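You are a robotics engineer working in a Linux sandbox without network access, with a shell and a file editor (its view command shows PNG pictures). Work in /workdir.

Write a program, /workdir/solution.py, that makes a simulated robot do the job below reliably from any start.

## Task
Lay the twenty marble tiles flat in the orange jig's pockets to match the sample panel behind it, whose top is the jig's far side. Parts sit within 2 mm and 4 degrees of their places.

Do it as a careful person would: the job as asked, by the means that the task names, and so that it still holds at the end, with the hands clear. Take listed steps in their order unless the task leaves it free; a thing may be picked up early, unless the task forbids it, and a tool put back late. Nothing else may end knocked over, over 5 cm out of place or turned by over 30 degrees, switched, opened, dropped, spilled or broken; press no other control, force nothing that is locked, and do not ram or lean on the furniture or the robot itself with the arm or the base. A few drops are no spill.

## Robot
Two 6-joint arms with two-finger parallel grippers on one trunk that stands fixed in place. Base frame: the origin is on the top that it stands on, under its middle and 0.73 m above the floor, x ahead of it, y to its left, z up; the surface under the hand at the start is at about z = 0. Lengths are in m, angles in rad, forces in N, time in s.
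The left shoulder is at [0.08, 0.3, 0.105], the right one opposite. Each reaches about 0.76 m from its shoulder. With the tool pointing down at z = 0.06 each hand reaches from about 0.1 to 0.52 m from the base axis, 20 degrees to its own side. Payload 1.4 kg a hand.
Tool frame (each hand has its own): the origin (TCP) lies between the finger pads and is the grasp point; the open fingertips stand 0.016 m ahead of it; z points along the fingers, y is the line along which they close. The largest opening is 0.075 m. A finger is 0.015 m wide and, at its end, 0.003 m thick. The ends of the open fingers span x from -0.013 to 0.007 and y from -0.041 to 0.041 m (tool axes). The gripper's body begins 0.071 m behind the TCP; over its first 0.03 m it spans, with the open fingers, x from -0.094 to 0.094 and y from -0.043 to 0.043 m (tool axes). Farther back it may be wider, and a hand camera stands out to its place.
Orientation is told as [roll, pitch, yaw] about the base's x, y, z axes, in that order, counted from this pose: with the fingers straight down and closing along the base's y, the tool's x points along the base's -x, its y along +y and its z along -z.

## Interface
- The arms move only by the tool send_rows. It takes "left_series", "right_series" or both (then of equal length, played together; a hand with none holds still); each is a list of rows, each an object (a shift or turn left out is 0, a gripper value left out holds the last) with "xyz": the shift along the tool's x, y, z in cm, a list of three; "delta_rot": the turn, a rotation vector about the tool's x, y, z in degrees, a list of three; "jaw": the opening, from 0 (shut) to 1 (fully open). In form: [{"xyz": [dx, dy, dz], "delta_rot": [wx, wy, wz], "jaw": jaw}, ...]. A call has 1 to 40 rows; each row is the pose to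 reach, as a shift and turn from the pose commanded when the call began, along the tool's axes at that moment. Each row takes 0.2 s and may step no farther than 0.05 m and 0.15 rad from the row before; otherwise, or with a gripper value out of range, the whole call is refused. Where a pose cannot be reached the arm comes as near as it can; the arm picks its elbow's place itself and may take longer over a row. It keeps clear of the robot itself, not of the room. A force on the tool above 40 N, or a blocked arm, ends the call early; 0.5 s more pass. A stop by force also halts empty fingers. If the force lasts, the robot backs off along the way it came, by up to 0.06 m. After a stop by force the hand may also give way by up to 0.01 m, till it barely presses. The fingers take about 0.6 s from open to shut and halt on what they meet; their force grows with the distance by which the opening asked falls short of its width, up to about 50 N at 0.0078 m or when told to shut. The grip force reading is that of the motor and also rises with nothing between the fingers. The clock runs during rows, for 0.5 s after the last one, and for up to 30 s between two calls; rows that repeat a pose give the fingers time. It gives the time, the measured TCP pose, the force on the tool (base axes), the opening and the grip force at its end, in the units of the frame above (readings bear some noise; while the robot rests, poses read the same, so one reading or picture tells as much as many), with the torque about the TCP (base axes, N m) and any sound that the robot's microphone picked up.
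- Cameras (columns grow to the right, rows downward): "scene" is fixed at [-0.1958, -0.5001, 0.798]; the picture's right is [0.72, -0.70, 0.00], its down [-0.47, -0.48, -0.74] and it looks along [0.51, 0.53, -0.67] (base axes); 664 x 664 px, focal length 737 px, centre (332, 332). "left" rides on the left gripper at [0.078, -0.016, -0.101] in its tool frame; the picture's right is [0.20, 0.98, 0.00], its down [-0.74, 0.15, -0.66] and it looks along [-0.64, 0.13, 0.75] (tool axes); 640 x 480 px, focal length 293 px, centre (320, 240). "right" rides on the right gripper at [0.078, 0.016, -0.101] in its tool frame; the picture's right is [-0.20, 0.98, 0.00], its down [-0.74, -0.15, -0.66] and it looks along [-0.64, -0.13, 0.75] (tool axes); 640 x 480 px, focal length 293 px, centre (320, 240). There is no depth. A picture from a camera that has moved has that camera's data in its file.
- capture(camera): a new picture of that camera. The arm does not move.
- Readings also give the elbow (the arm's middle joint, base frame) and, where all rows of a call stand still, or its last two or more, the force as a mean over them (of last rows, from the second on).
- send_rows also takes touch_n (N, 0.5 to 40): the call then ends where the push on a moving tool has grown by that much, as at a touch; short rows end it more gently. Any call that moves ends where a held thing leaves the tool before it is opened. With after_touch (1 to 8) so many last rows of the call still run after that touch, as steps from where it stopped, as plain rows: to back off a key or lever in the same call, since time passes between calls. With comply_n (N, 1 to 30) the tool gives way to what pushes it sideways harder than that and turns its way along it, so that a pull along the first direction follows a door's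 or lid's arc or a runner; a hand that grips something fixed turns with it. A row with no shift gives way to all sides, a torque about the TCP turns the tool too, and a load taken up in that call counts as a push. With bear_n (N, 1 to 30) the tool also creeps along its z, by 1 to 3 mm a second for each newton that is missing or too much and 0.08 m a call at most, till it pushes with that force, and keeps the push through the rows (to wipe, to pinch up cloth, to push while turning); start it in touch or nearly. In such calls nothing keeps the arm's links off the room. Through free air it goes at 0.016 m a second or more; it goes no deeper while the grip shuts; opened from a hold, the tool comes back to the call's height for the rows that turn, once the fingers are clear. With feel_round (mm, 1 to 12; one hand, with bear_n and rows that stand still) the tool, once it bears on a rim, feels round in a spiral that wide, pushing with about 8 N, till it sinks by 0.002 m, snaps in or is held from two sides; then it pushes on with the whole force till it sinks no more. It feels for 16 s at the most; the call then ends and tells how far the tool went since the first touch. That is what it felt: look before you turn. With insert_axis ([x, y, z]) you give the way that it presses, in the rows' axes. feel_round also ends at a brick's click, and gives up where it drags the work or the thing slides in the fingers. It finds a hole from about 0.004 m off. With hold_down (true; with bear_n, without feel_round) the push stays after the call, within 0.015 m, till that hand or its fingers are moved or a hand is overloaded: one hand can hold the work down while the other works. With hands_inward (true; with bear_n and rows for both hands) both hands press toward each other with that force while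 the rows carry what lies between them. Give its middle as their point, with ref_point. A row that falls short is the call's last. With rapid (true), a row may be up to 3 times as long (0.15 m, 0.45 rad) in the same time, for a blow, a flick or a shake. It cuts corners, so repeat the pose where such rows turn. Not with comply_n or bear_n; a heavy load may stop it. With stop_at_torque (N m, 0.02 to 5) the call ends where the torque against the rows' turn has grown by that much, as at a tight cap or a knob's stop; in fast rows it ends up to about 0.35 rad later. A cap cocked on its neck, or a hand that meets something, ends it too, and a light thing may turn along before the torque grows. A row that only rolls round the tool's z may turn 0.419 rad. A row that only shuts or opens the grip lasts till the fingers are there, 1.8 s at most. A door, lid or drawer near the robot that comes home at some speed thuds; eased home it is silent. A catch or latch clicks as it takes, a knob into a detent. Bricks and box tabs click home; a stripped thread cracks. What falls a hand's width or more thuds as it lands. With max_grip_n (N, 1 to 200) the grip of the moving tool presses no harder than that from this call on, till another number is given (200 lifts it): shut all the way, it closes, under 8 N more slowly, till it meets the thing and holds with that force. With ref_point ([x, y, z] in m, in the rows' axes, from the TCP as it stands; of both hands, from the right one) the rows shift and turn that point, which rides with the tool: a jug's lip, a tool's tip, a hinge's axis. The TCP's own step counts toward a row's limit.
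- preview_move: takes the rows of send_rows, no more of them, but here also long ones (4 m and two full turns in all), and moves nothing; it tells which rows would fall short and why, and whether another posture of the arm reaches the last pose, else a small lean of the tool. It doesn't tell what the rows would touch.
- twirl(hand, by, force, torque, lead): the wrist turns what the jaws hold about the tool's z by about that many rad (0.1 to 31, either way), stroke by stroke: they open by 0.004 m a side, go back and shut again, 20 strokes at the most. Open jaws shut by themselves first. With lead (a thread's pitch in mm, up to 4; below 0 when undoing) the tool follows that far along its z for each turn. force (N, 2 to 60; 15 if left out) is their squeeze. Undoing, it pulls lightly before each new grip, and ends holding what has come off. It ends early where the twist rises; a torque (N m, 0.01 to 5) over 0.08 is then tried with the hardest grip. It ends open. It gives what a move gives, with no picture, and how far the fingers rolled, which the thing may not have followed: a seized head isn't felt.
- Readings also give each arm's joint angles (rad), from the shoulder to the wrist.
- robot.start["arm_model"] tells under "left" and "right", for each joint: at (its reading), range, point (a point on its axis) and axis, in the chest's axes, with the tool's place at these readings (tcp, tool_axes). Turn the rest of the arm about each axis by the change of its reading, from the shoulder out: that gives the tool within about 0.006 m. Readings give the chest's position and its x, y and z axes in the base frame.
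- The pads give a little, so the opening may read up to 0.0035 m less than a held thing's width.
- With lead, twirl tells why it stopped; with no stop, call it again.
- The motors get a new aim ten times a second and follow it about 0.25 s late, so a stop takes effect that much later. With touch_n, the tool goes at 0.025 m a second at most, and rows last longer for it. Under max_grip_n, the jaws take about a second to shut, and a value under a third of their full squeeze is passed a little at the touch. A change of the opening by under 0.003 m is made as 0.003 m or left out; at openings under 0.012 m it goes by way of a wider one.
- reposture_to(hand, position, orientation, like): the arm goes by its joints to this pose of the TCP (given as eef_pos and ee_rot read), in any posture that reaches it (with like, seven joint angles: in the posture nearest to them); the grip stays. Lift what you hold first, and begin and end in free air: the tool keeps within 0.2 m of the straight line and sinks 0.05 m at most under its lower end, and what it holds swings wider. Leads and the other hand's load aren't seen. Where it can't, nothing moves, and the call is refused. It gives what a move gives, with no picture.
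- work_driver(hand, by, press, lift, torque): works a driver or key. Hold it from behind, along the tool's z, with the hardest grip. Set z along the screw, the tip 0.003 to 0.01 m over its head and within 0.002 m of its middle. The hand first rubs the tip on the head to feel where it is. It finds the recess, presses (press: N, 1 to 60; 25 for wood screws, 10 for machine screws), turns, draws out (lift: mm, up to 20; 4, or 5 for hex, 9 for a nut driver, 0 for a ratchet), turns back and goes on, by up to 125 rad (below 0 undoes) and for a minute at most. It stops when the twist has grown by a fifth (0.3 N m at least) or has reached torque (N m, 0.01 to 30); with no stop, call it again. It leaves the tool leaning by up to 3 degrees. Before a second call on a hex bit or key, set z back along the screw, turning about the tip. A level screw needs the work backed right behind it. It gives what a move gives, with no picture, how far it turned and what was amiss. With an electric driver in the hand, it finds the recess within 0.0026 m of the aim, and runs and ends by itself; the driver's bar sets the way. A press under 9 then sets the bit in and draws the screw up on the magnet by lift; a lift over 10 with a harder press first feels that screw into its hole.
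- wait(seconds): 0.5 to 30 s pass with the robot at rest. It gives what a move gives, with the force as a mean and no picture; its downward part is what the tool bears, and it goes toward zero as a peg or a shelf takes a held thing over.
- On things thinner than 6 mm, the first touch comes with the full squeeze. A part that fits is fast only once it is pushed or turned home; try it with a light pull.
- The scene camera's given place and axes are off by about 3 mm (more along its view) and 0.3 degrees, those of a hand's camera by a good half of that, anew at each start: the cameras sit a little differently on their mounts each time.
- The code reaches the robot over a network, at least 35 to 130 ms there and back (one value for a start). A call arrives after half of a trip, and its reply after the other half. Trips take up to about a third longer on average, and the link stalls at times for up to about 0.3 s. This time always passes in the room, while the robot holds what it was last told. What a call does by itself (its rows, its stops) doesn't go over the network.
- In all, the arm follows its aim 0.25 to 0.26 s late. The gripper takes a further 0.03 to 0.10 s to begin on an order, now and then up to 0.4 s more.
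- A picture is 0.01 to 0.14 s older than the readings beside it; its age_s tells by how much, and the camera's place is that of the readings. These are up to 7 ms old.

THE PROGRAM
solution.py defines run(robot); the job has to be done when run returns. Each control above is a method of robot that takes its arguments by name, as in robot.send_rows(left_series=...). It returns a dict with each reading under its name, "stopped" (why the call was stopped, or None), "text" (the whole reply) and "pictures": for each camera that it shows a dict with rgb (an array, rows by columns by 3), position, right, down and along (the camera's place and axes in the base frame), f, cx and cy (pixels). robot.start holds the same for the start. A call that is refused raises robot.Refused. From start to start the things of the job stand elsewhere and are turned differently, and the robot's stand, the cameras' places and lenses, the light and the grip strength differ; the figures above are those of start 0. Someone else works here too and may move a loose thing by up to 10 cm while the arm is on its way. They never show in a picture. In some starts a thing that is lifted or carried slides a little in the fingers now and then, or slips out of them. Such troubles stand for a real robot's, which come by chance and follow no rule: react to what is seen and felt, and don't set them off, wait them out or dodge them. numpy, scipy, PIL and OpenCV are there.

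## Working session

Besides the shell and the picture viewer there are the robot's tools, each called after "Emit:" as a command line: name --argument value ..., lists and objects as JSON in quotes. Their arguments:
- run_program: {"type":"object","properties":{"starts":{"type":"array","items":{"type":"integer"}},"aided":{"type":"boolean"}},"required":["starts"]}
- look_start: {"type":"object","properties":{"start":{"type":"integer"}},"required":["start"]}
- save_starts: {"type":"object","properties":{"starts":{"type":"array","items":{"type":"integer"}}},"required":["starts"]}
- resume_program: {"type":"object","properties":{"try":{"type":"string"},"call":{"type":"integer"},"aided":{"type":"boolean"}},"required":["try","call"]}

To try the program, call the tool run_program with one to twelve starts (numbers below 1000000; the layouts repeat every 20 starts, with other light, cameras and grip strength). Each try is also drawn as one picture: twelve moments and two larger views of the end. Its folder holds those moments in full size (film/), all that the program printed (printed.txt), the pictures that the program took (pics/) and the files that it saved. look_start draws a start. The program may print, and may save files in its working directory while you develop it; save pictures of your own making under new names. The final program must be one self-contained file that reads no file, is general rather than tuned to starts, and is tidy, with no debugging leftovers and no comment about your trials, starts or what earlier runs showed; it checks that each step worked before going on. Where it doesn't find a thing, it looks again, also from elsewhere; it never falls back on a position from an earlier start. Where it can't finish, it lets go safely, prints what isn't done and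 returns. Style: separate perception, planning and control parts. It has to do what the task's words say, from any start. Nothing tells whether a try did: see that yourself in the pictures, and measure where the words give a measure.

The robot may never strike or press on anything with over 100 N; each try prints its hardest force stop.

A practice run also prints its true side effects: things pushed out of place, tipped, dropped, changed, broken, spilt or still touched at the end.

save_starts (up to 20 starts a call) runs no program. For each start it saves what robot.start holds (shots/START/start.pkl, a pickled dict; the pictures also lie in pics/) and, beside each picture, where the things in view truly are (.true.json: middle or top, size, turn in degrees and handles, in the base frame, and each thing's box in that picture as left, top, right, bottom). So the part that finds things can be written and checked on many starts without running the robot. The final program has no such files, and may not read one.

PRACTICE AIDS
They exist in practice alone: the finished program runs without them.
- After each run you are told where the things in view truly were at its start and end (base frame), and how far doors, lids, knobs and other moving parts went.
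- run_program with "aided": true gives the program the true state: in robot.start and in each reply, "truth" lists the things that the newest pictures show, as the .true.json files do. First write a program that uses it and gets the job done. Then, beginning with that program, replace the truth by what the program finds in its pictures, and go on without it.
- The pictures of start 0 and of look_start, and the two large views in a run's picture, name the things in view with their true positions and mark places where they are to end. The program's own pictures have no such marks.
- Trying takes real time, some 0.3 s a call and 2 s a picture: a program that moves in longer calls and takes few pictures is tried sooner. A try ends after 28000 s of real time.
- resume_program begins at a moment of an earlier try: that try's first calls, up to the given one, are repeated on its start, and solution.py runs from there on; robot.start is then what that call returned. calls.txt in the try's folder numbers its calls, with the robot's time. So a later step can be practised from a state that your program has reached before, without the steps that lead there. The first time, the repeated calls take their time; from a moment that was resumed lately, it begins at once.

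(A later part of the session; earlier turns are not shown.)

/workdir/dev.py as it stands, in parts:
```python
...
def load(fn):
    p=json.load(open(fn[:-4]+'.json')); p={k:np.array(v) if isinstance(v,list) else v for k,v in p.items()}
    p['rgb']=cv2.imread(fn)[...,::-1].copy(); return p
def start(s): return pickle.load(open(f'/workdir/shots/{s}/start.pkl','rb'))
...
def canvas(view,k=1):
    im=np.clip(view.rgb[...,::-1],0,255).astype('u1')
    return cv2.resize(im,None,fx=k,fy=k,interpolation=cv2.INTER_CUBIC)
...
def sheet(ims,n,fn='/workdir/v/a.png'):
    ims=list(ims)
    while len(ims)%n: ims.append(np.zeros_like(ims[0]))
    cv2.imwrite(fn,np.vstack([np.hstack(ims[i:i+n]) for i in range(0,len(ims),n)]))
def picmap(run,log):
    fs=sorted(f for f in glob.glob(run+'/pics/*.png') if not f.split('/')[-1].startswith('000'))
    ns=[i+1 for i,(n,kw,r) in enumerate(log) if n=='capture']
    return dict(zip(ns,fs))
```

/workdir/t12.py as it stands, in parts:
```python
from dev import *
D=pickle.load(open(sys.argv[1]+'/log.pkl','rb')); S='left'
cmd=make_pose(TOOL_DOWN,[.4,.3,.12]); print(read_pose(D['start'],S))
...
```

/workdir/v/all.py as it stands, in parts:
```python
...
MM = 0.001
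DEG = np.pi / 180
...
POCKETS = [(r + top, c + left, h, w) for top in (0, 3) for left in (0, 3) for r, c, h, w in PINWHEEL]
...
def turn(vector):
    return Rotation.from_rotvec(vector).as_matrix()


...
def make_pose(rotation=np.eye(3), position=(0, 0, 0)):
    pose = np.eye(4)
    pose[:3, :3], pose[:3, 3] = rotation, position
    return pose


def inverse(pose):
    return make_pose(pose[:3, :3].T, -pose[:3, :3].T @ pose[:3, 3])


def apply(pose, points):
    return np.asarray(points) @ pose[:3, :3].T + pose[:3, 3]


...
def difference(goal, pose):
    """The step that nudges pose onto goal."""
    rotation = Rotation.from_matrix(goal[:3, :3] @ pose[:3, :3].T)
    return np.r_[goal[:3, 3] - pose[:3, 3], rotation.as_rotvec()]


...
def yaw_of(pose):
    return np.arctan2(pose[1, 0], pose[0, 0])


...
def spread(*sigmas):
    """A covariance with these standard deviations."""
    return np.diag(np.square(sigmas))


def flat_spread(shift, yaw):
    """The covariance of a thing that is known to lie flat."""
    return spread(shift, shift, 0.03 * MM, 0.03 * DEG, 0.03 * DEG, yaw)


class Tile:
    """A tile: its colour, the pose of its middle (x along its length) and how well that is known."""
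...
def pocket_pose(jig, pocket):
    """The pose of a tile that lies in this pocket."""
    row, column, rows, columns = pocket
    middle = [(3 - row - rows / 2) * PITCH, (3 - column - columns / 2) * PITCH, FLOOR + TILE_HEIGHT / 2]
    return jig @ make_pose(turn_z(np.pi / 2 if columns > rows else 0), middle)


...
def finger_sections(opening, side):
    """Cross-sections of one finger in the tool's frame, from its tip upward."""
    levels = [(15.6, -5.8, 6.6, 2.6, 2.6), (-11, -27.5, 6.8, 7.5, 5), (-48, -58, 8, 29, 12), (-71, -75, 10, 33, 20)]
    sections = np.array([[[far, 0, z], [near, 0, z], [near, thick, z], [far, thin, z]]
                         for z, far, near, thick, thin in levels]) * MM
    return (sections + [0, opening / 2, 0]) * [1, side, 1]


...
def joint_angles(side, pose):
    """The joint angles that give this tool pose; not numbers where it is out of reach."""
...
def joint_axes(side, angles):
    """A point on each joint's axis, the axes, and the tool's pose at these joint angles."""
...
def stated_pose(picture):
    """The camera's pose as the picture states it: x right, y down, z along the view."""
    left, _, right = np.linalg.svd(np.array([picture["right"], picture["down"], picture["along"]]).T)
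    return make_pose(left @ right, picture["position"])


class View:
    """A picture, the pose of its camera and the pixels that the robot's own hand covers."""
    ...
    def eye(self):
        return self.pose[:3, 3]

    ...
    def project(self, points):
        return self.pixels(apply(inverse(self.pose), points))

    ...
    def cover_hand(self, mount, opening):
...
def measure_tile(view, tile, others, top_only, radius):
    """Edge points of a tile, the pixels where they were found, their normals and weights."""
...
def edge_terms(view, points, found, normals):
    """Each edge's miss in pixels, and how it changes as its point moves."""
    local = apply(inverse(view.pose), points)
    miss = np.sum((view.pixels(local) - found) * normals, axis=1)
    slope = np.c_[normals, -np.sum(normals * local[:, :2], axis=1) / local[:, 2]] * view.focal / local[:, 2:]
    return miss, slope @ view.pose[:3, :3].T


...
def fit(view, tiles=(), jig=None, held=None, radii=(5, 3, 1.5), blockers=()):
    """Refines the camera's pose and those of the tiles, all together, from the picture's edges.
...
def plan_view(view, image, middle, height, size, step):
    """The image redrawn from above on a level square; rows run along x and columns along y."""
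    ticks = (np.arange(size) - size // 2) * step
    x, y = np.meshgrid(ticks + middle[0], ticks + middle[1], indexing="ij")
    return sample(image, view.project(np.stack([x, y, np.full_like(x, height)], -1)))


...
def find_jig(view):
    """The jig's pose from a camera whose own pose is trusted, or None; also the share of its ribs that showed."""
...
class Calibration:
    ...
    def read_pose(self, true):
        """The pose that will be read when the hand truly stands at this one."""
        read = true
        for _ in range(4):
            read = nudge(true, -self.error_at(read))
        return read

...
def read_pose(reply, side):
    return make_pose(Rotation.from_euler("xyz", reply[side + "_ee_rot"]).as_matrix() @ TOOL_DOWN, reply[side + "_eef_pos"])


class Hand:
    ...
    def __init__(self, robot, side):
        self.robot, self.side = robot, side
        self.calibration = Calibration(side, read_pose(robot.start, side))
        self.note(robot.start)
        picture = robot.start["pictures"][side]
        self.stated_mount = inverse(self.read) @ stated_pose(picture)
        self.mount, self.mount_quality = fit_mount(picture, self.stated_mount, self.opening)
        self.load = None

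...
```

```bash
cd /workdir && cat > t13.py <<'E'
from dev import *
ims=[];J={}
for s in range(20):
    p=start(s)['pictures']['scene']; v=View(p,stated_pose(p),spread(*[1e-6]*6)); jig,q=find_jig(v); J[s]=jig
    print(s,jig[:2,3].round(3),round(yaw_of(jig)/DEG,1),round(q,2),'cam',v.eye.round(2),round(p['f']), [np.round(start(s)[S+'_eef_pos'],2).tolist() for S in('left','right')])
    im=np.clip(plan_view(v,v.rgb,jig[:2,3],0,400,3*MM)[::-1,::-1,::-1]*1.25,0,255).astype('u1').copy()
    for k in range(-6,7):
        c=199+int(round(k*100/3)); cv2.line(im,(c,0),(c,399),(200,200,200),1) if k%2==0 else 0; cv2.line(im,(0,c),(399,c),(200,200,200),1) if k%2==0 else 0
    cv2.putText(im,str(s),(5,20),0,.7,(0,255,255),2); ims.append(im[30:350])
pickle.dump(J,open('v/jigs.pkl','wb'))
sheet(ims,4)
E
python t13.py
```

```text
0 [0.34 0.05] 0.3 0.97 cam [-0.2 -0.5  0.8] 737 [[0.4, 0.3, 0.12], [0.4, -0.3, 0.12]]
1 [ 0.35 -0.05] 0.1 0.88 cam [-0.05  0.13  1.04] 606 [[0.4, 0.3, 0.11], [0.4, -0.3, 0.12]]
2 [0.35 0.15] -0.0 0.95 cam [-0.2  -0.32  0.85] 815 [[0.4, 0.3, 0.11], [0.4, -0.3, 0.12]]
3 [0.35 0.05] 0.0 0.87 cam [-0.32 -0.73  1.01] 912 [[0.4, 0.3, 0.12], [0.4, -0.3, 0.13]]
4 [0.34 0.15] 0.0 0.98 cam [-0.19 -0.35  0.88] 761 [[0.4, 0.3, 0.11], [0.4, -0.3, 0.12]]
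5 [ 0.35 -0.05] 0.0 0.9 cam [-0.07  0.07  1.03] 630 [[0.4, 0.3, 0.11], [0.4, -0.3, 0.12]]
6 [0.34 0.06] 0.2 0.45 cam [-0.12 -0.83  1.04] 912 [[0.4, 0.3, 0.11], [0.4, -0.3, 0.12]]
7 [0.3 0.1] -0.2 0.96 cam [-0.29 -0.46  0.8 ] 843 [[0.4, 0.3, 0.11], [0.4, -0.3, 0.12]]
8 [0.35 0.  ] -0.0 0.76 cam [ 0.1  -0.51  0.9 ] 700 [[0.4, 0.3, 0.11], [0.4, -0.3, 0.12]]
9 [ 0.35 -0.01] -0.2 0.49 cam [-0.23 -0.94  1.39] 912 [[0.4, 0.3, 0.11], [0.4, -0.3, 0.12]]
10 [0.35 0.24] 0.0 0.93 cam [-0.1  -0.4   0.89] 793 [[0.19, 0.63, 0.11], [0.4, -0.3, 0.12]]
11 [0.34 0.24] -0.6 0.95 cam [-0.02 -0.47  0.88] 743 [[0.19, 0.63, 0.11], [0.4, -0.3, 0.12]]
12 [0.34 0.14] -0.1 0.97 cam [-0.22 -0.34  0.83] 659 [[0.4, 0.3, 0.11], [0.4, -0.3, 0.12]]
13 [0.34 0.04] -0.1 0.99 cam [-0.2  -0.52  0.76] 834 [[0.4, 0.3, 0.11], [0.4, -0.3, 0.12]]
14 [ 0.35 -0.05] -0.1 0.32 cam [-0.22 -0.97  1.51] 912 [[0.4, 0.3, 0.11], [0.4, -0.3, 0.12]]
15 [0.34 0.05] -2.4 0.03 cam [ 0.11 -0.64  0.77] 698 [[0.4, 0.3, 0.11], [0.4, -0.3, 0.12]]
16 [0.34 0.06] 0.2 0.94 cam [-0.11 -0.49  0.8 ] 772 [[0.4, 0.3, 0.11], [0.4, -0.3, 0.12]]
17 [ 0.35 -0.  ] -0.2 0.99 cam [-0.02  0.11  1.06] 793 [[0.39, 0.3, 0.11], [0.4, -0.3, 0.12]]
18 [0.36 0.05] -0.1 0.73 cam [ 0.01 -0.02  1.05] 677 [[0.4, 0.3, 0.12], [0.4, -0.3, 0.12]]
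19 [0.35 0.15] -0.1 0.97 cam [ 0.01 -0.35  0.95] 622 [[0.4, 0.3, 0.12], [0.4, -0.3, 0.12]]
```

View /workdir/v/a.png

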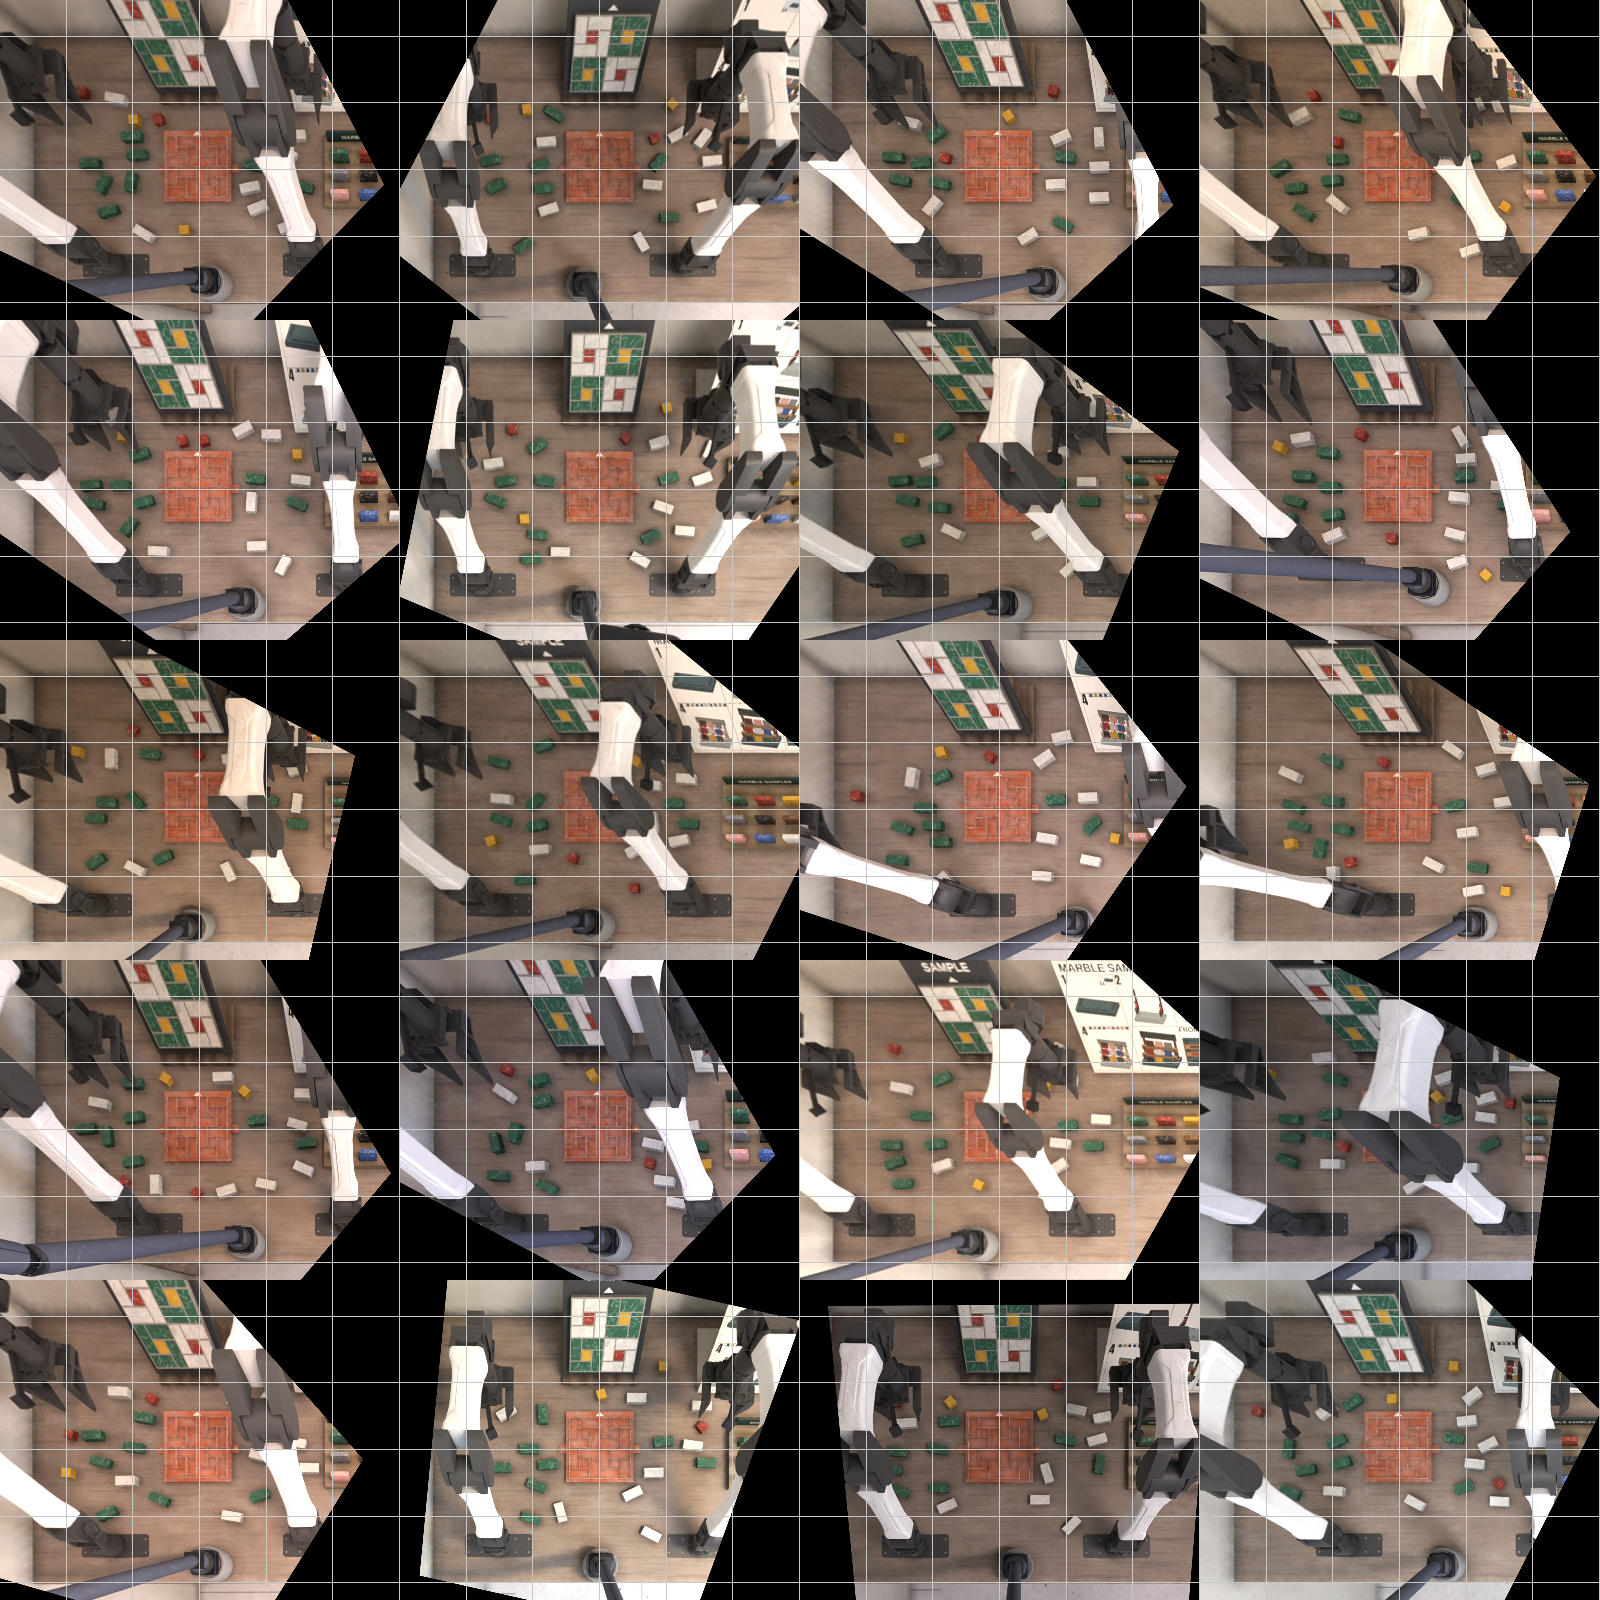

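```bash
cd /workdir && cat > t14.py <<'E'
from dev import *
run=sys.argv[1]
D=pickle.load(open(run+'/log.pkl','rb')); pm=picmap(run,D['log']); mount=D['mount']; jig=D['jig']
ims=[]
def show(v,tiles,k=3,top=True):
    im=canvas(v,k)
    for t in tiles:
        m=measure_tile(v,t,[o for o in tiles if o is not t],top,1.5)
        if m is None: continue
        pts,px,n,w=m; miss,_=edge_terms(v,pts,px,n)
        for p,q,ww,mm in zip(px,v.project(pts),w,miss):
            cv2.circle(im,tuple((((p if ww>.2 else q)+.5)*k*16-8).astype(int)),20,(255,0,255) if ww<=.2 else (0,255,255) if abs(mm)<.9 else (0,0,255),-1,cv2.LINE_AA,4)
    return im
PK=[3,10,11,12,13,0]
for n,cam,tool,ld,op,laid in D['state']:
    if not laid or ld: continue
    v=View(load(pm[n]),cam,spread(*[.7*MM]*3,*[.2*DEG]*3)); v.cover_hand(mount,op)
    ts=[Tile(c,pocket_pose(jig,POCKETS[k]),flat_spread(.7*MM,1*DEG)) for (c,_),k in zip(laid,PK)]
    fit(v,ts,jig,None,radii=(4,2,1.5))
    print(n,v.seen,round(v.support,2),[(t.seen,round(float(t.support),2),(difference(t.pose,t.prior[0])[:2]*1000).round(1).tolist()) for t in ts if t.seen])
    if n in(117,119,139,168): ims.append(show(v,ts,3)[100:850,480:1380])
sheet(ims,2)
E
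python t14.py runs/008_start17
```

```text
40 222 1.0 [(76, 0.82, [-0.1, 0.1])]
42 241 0.99 [(68, 0.85, [0.0, 0.1])]
44 74 0.96 [(53, 1.0, [-0.1, 0.0])]
47 44 0.98 [(34, 0.94, [-0.1, -0.0])]
62 142 1.0 [(38, 0.89, [-0.0, 0.1]), (78, 0.79, [0.7, -0.3])]
64 165 1.0 [(47, 1.0, [0.2, 0.1]), (69, 0.96, [0.7, -0.4])]
66 57 1.0 []
69 23 1.0 []
85 315 0.98 [(38, 1.0, [-0.1, -0.0]), (60, 0.95, [0.4, -0.6]), (81, 0.95, [-0.8, 0.0])]
87 284 0.98 [(36, 1.0, [-0.2, -0.0]), (67, 0.94, [0.5, -0.5]), (71, 0.93, [-0.7, -0.1])]
89 109 0.96 [(18, 0.94, [-0.6, 0.4])]
95 52 0.96 [(16, 1.0, [-0.6, 0.3])]
117 187 0.98 [(13, 1.0, [-0.0, -0.1]), (32, 1.0, [0.4, -0.7]), (28, 1.0, [-0.6, 0.0]), (69, 0.93, [-0.1, 0.3])]
119 187 0.99 [(34, 0.94, [-0.2, -0.0]), (39, 1.0, [0.4, -0.5]), (55, 1.0, [-0.7, 0.3]), (67, 1.0, [-0.0, 0.3])]
121 3 0.67 []
124 0 0.0 []
137 134 1.0 [(50, 0.98, [-0.2, 0.1]), (53, 0.89, [0.4, -0.3]), (32, 1.0, [-0.6, 0.2]), (33, 1.0, [-0.2, -0.5]), (74, 0.91, [-0.3, 0.2])]
139 153 0.99 [(46, 0.96, [-0.5, -0.4]), (33, 0.97, [0.2, -0.5]), (35, 1.0, [-0.8, 0.1]), (58, 1.0, [-0.1, -0.6]), (73, 0.99, [-0.3, 0.2])]
141 70 1.0 []
147 67 1.0 []
166 157 1.0 [(110, 0.97, [0.1, 0.3]), (53, 1.0, [0.3, -0.8]), (48, 0.9, [-0.8, 0.4]), (63, 0.94, [-0.1, -0.1])]
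168 162 1.0 [(91, 0.96, [0.2, 0.1]), (41, 1.0, [0.4, -0.7]), (39, 0.97, [-0.3, 0.2]), (67, 0.84, [0.0, -0.3])]
```

View /workdir/v/a.png

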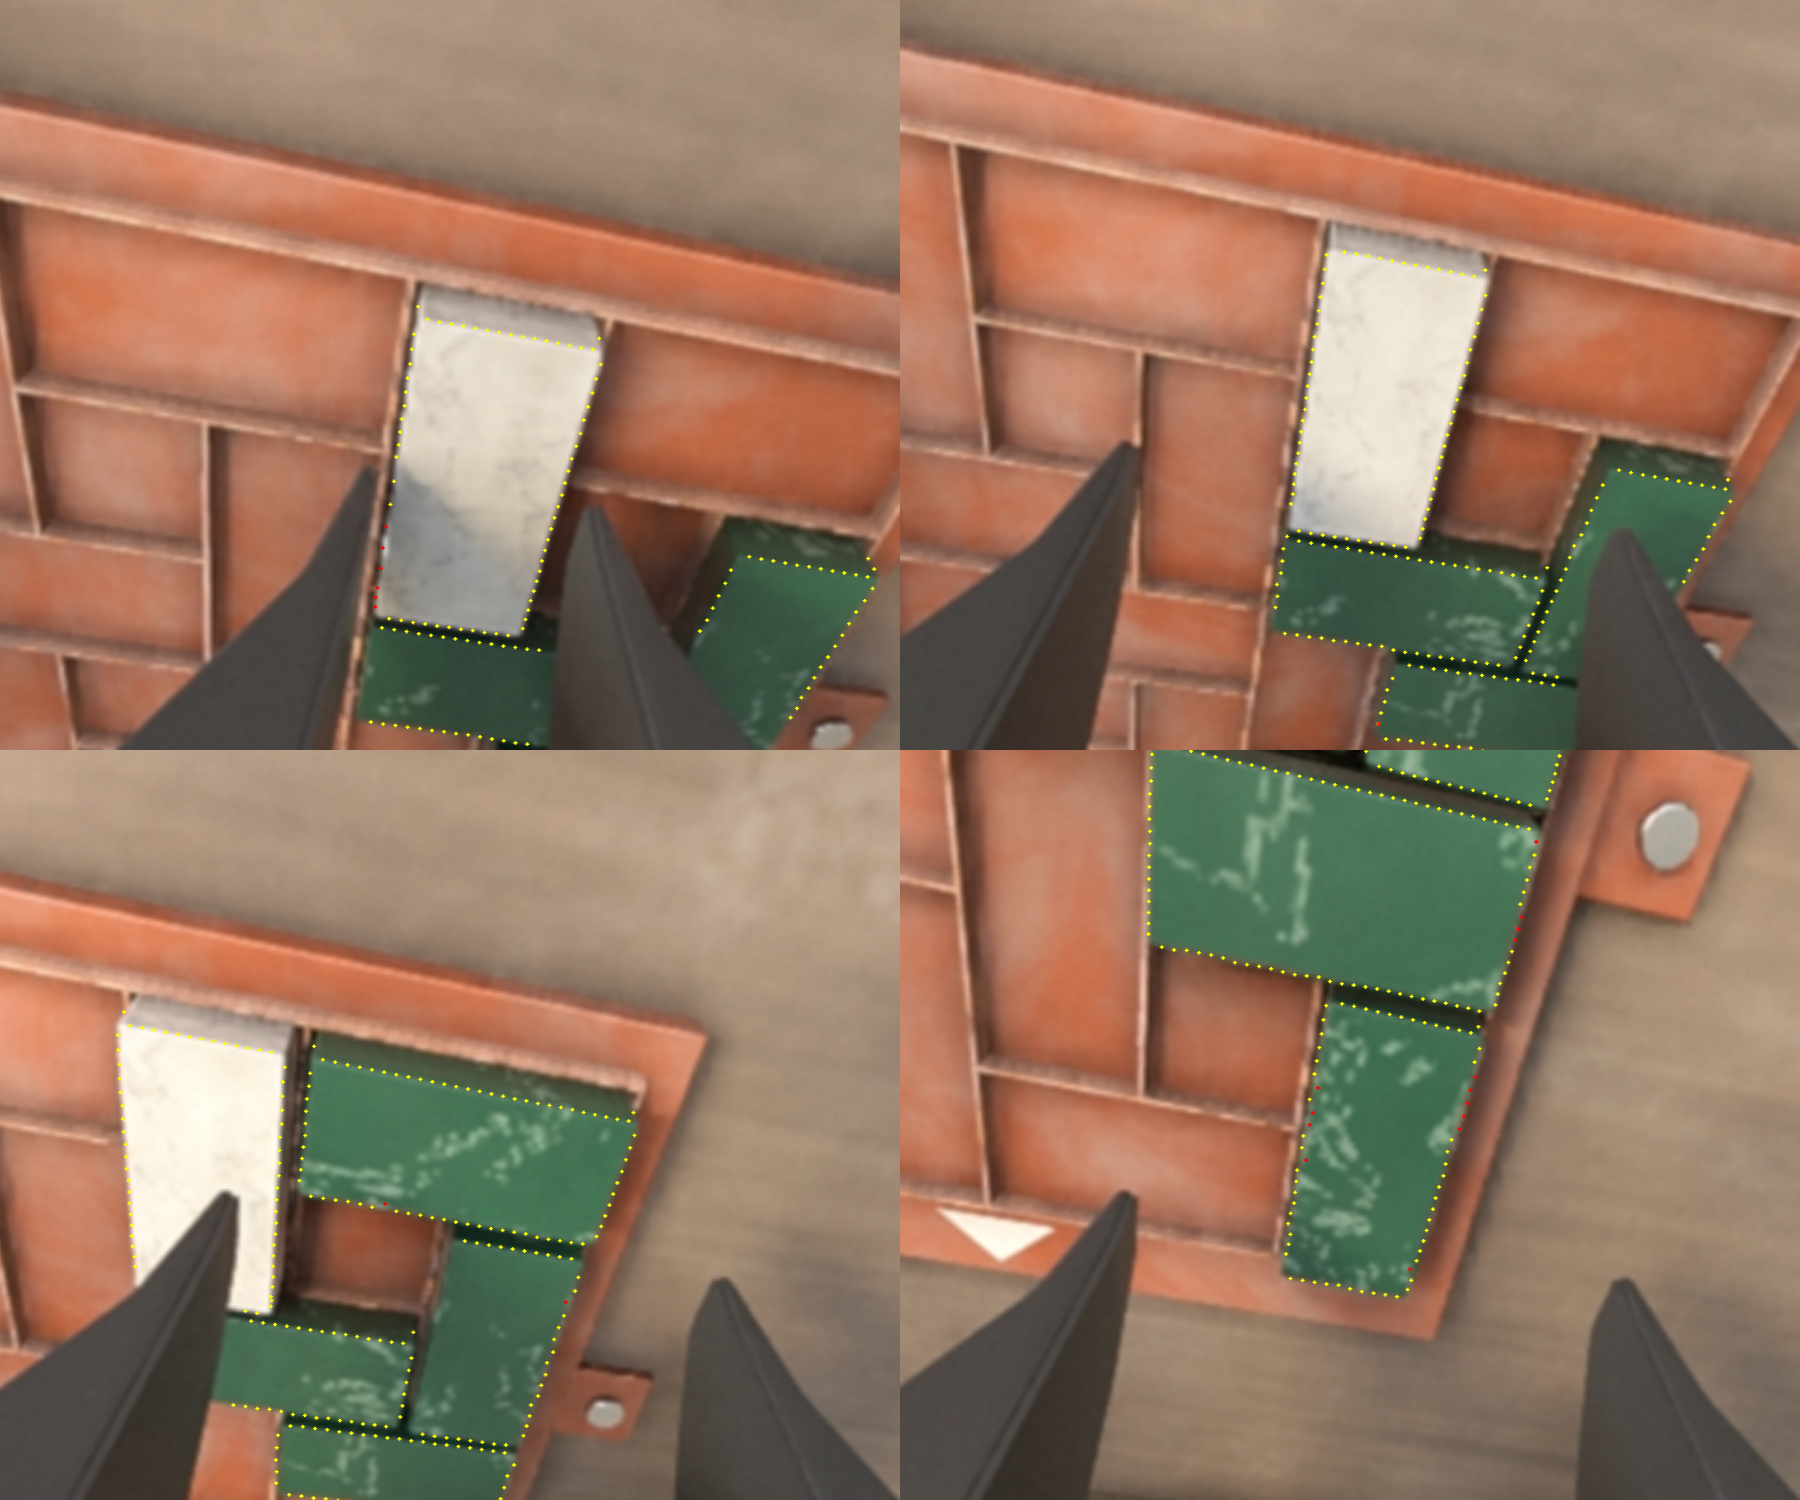

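```bash
cd /workdir && cat > t15.py <<'E'
from dev import *
J=pickle.load(open('v/jigs.pkl','rb'))
def box(im,v,pose,lo,hi,k,col):
    c=np.array(list(itertools.product(*zip(lo,hi)))); 
    for i in range(8):
        for b in(1,2,4):
            if not i&b:
                pts=apply(pose,np.linspace(c[i],c[i|b],30)); pts=pts[apply(inverse(v.pose),pts)[:,2]>.03]
                cv2.polylines(im,[np.clip((v.project(pts)+.5)*k*16-8,-1e5,1e5).astype('i4')],False,col,1,cv2.LINE_AA,4)
ims=[]
lean=make_pose(turn([0,18*DEG,0]),[.225,0,0.0])
board=make_pose(turn([0,18*DEG,0]),[.17,-.47,0.0])
for s in map(int,sys.argv[1:]):
    p=start(s)['pictures']['scene']; v=View(p,stated_pose(p),None); k=1.3; im=canvas(v,k); j=J[s]
    box(im,v,j@lean,(0,-.11,0),(.01,.11,.27),k,(255,0,255))
    box(im,v,j,(.2,-.11,0),(.33,.11,.015),k,(255,255,0))
    box(im,v,j@board,(0,-.18,0),(.01,.18,.27),k,(255,0,255))
    box(im,v,j,(-.11,-.66,0),(.1,-.38,.05),k,(0,255,0))
    box(im,v,j,(-.45,-.9,0),(.39,.49,.0),k,(0,255,255))
    for y in(.3,-.3): box(im,v,np.eye(4),(.024,y-.1,0),(.096,y+.1,.02),k,(0,255,0))
    box(im,v,np.eye(4),(-.055,-.055,0),(.055,.055,.03),k,(0,0,255)); box(im,v,np.eye(4),(-.025,-.025,0),(.025,.025,.5),k,(0,0,255))
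    ims.append(im)
sheet(ims,2)
E
python t15.py 14 9 1 10
```

```text
(no output)
```

View /workdir/v/a.png

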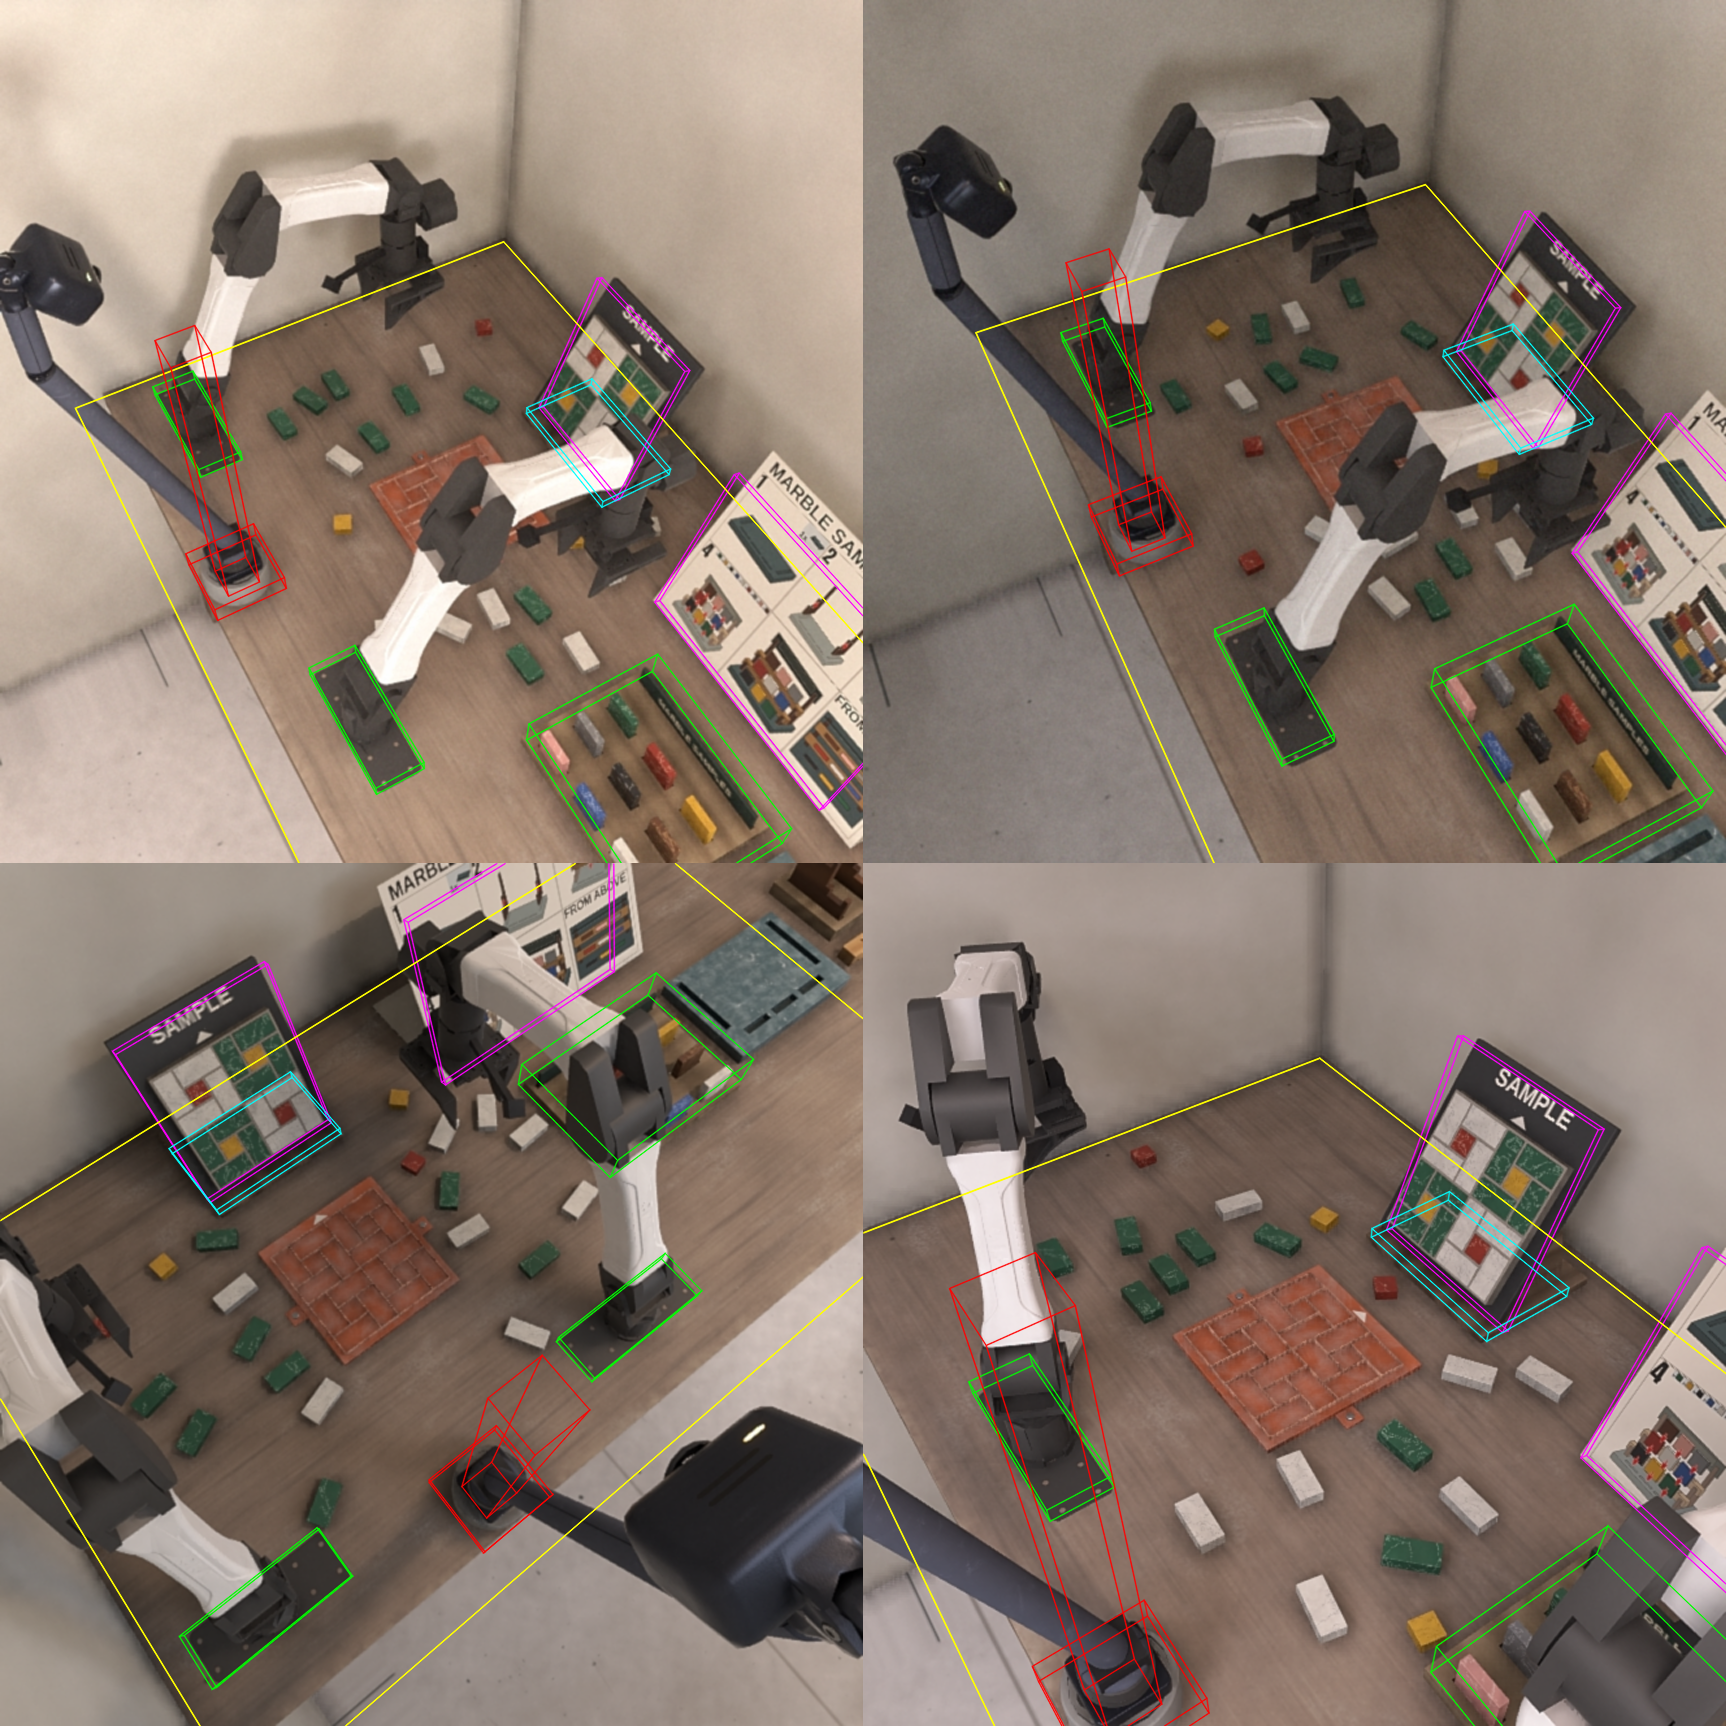

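```bash
cd /workdir && cat > t16.py <<'E'
from dev import *
J=pickle.load(open('v/jigs.pkl','rb'))
off={14:(0,0),9:(863,0),1:(0,863),10:(863,863)}
def tri(obs,rel=True):
    A=np.zeros((3,3));b=np.zeros(3)
    for s,px in obs.items():
        p=start(s)['pictures']['scene']; T=stated_pose(p); T=inverse(J[s])@T if rel else T
        u=(np.array(px)-off[s])/1.3-[p['cx'],p['cy']]; d=T[:3,:3]@np.r_[u/p['f'],1]; d/=np.linalg.norm(d)
        M=np.eye(3)-np.outer(d,d); A+=M; b+=M@T[:3,3]
    return np.linalg.solve(A,b).round(3).tolist()
print('TL',tri({1:(104,1042),10:(1478,1039),14:(613,278),9:(1541,212)}))
print('TR',tri({1:(254,957),10:(1620,1131),14:(704,372),9:(1635,307)}))
print('BL',tri({1:(213,1207),10:(1381,1226)}),'BR',tri({1:(338,1125),10:(1503,1326)}))
print('red',tri({1:(198,1092),10:(1463,1144),14:(596,357),9:(1520,296)}),'yel',tri({1:(254,1057),10:(1516,1182),14:(629,394),9:(1554,335)}),'yel2',tri({1:(232,1147),10:(1428,1208),14:(568,403)}),'red2',tri({1:(284,1112),10:(1477,1249),9:(1521,379)}))
print('board TL',tri({14:(773,451),1:(378,885),9:(1708,391)}),'BL',tri({14:(657,601),9:(1575,552),10:(1583,1455),1:(443,1082)}))
print('mast base top',tri({14:(232,552),9:(1146,510),1:(492,1482),10:(1107,1655)},False))
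E
python t16.py; python - <<'E'
import pickle
d=pickle.load(open('/workdir/shots/0/start.pkl','rb')); print(d.keys()); print(d['arm_model']['left']); print(d['text'][:1500])
E
```

```text
TL [0.341, 0.11, 0.243]
TR [0.346, -0.11, 0.239]
BL [0.213, 0.111, 0.01] BR [0.213, -0.113, 0.015]
red [0.276, 0.046, 0.158] yel [0.276, -0.043, 0.159] yel2 [0.231, 0.044, 0.079] red2 [0.231, -0.044, 0.083]
board TL [0.316, -0.29, 0.269] BL [0.175, -0.29, 0.001]
mast base top [0.003, 0.001, 0.061]
dict_keys(['stopped', 'text', 'time', 'left_eef_pos', 'left_ee_rot', 'left_ft_force', 'left_torque', 'left_gripper_width', 'left_gripper_force', 'left_joint angles', 'left_elbow', 'right_eef_pos', 'right_ee_rot', 'right_ft_force', 'right_torque', 'right_gripper_width', 'right_gripper_force', 'right_joint angles', 'right_elbow', 'chest position', 'chest axes', 'pictures', 'arm_model'])
{'at': [0.00593, 0.44803, 0.0, 1.30044, 1.40761, 1.56783, 0.00559], 'range': [[-2.58309, 3.01942], [-1.53589, 2.05949], [0.0, 0.0], [0.03491, 3.05433], [-1.53589, 1.53589], [0.03491, 3.10669], [-2.05949, 2.05949]], 'point': [[0.06, 0.3, -0.0409], [0.08, 0.2999, 0.0], [0.08, 0.2999, 0.0], [0.1944, 0.2992, 0.238], [0.4461, 0.2977, 0.2537], [0.4845, 0.2975, 0.1792], [0.4445, 0.2976, 0.1444]], 'axis': [[0.0, 0.0, -1.0], [0.0059, 1.0, 0.0], [0.0, 0.0, 0.0], [0.0059, 1.0, 0.0], [0.0059, 1.0, 0.0], [0.9999, -0.0059, -0.0145], [0.0145, 0.0029, 0.9999]], 'slides': [False, False, False, False, False, False, False], 'tcp': [0.3986, 0.2972, 0.0141], 'tool_axes': [[-0.9999, 0.0004, 0.0145], [0.0004, 1.0, -0.003], [-0.0145, -0.0029, -0.9999]]}
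time: 0.0
left_eef_pos: [0.3986, 0.2971, 0.119]
left_ee_rot: [-0.003, 0.014, 0.0]
left_ft_force: [0.3, -0.2, -0.6]
left_torque: [0.0, -0.02, 0.03]
left_gripper_width: 0.075
left_gripper_force: 0.2
left_joint angles: [0.005, 0.449, 0.0, 1.3, 1.408, 1.567, 0.005]
left_elbow: [0.1941, 0.299, 0.343]
right_eef_pos: [0.3973, -0.2968, 0.1215]
right_ee_rot: [0.004, 0.03, 0.002]
right_ft_force: [0.1, -0.4, -0.5]
right_torque: [0.01, -0.03, 0.0]
right_gripper_width: 0.075
right_gripper_force: 0.0
right_joint angles: [0.007, 0.459, 0.0, 1.278, 1.435, 1.567, 0.005]
right_elbow: [0.1969, -0.299, 0.342]
chest position: [-0.0001, 0.0001, 0.1049]
chest axes: [[1.0, 0.0, 0.0], [0.0, 1.0, 0.0], [0.0, 0.0, 1.0]]
```

```bash
cd /workdir && cat > t17.py <<'E'
from dev import *
ims=[]
for s,(x0,y0) in((0,(130,30)),(7,(130,30)),(13,(130,30)),(16,(130,30))):
    d=start(s); p=d['pictures']['scene']; v=View(p,stated_pose(p),None); k=3; im=np.clip(canvas(v,k)*1.7,0,255).astype('u1'); T=read_pose(d,'left')
    def line(pts,col): cv2.polylines(im,[((v.project(pts)+.5)*k*16-8).astype('i4')],False,col,1,cv2.LINE_AA,4)
    for sd in(-1,1):
        S=finger_sections(.075,sd)
        for a in S: line(apply(T,np.r_[a,a[:1]]),(0,255,255))
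        for j in range(4): line(apply(T,S[:,j]),(0,255,255))
    for z in(-.071,-.101): line(apply(T,[[a,b,z] for a,b in((.094,.043),(.094,-.043),(-.094,-.043),(-.094,.043),(.094,.043))]),(255,0,255))
    P,_,_=joint_axes('left',joint_angles('left',T)); line(np.r_[P,T[None,:3,3]],(0,0,255))
    c=(v.project(T[:3,3]+[-.04,0,.1])*k).astype(int); im=np.pad(im,((400,400),(400,400),(0,0))); ims.append(im[c[1]:c[1]+750,c[0]:c[0]+800])
sheet(ims,2)
E
python t17.py
```

```text
(no output)
```

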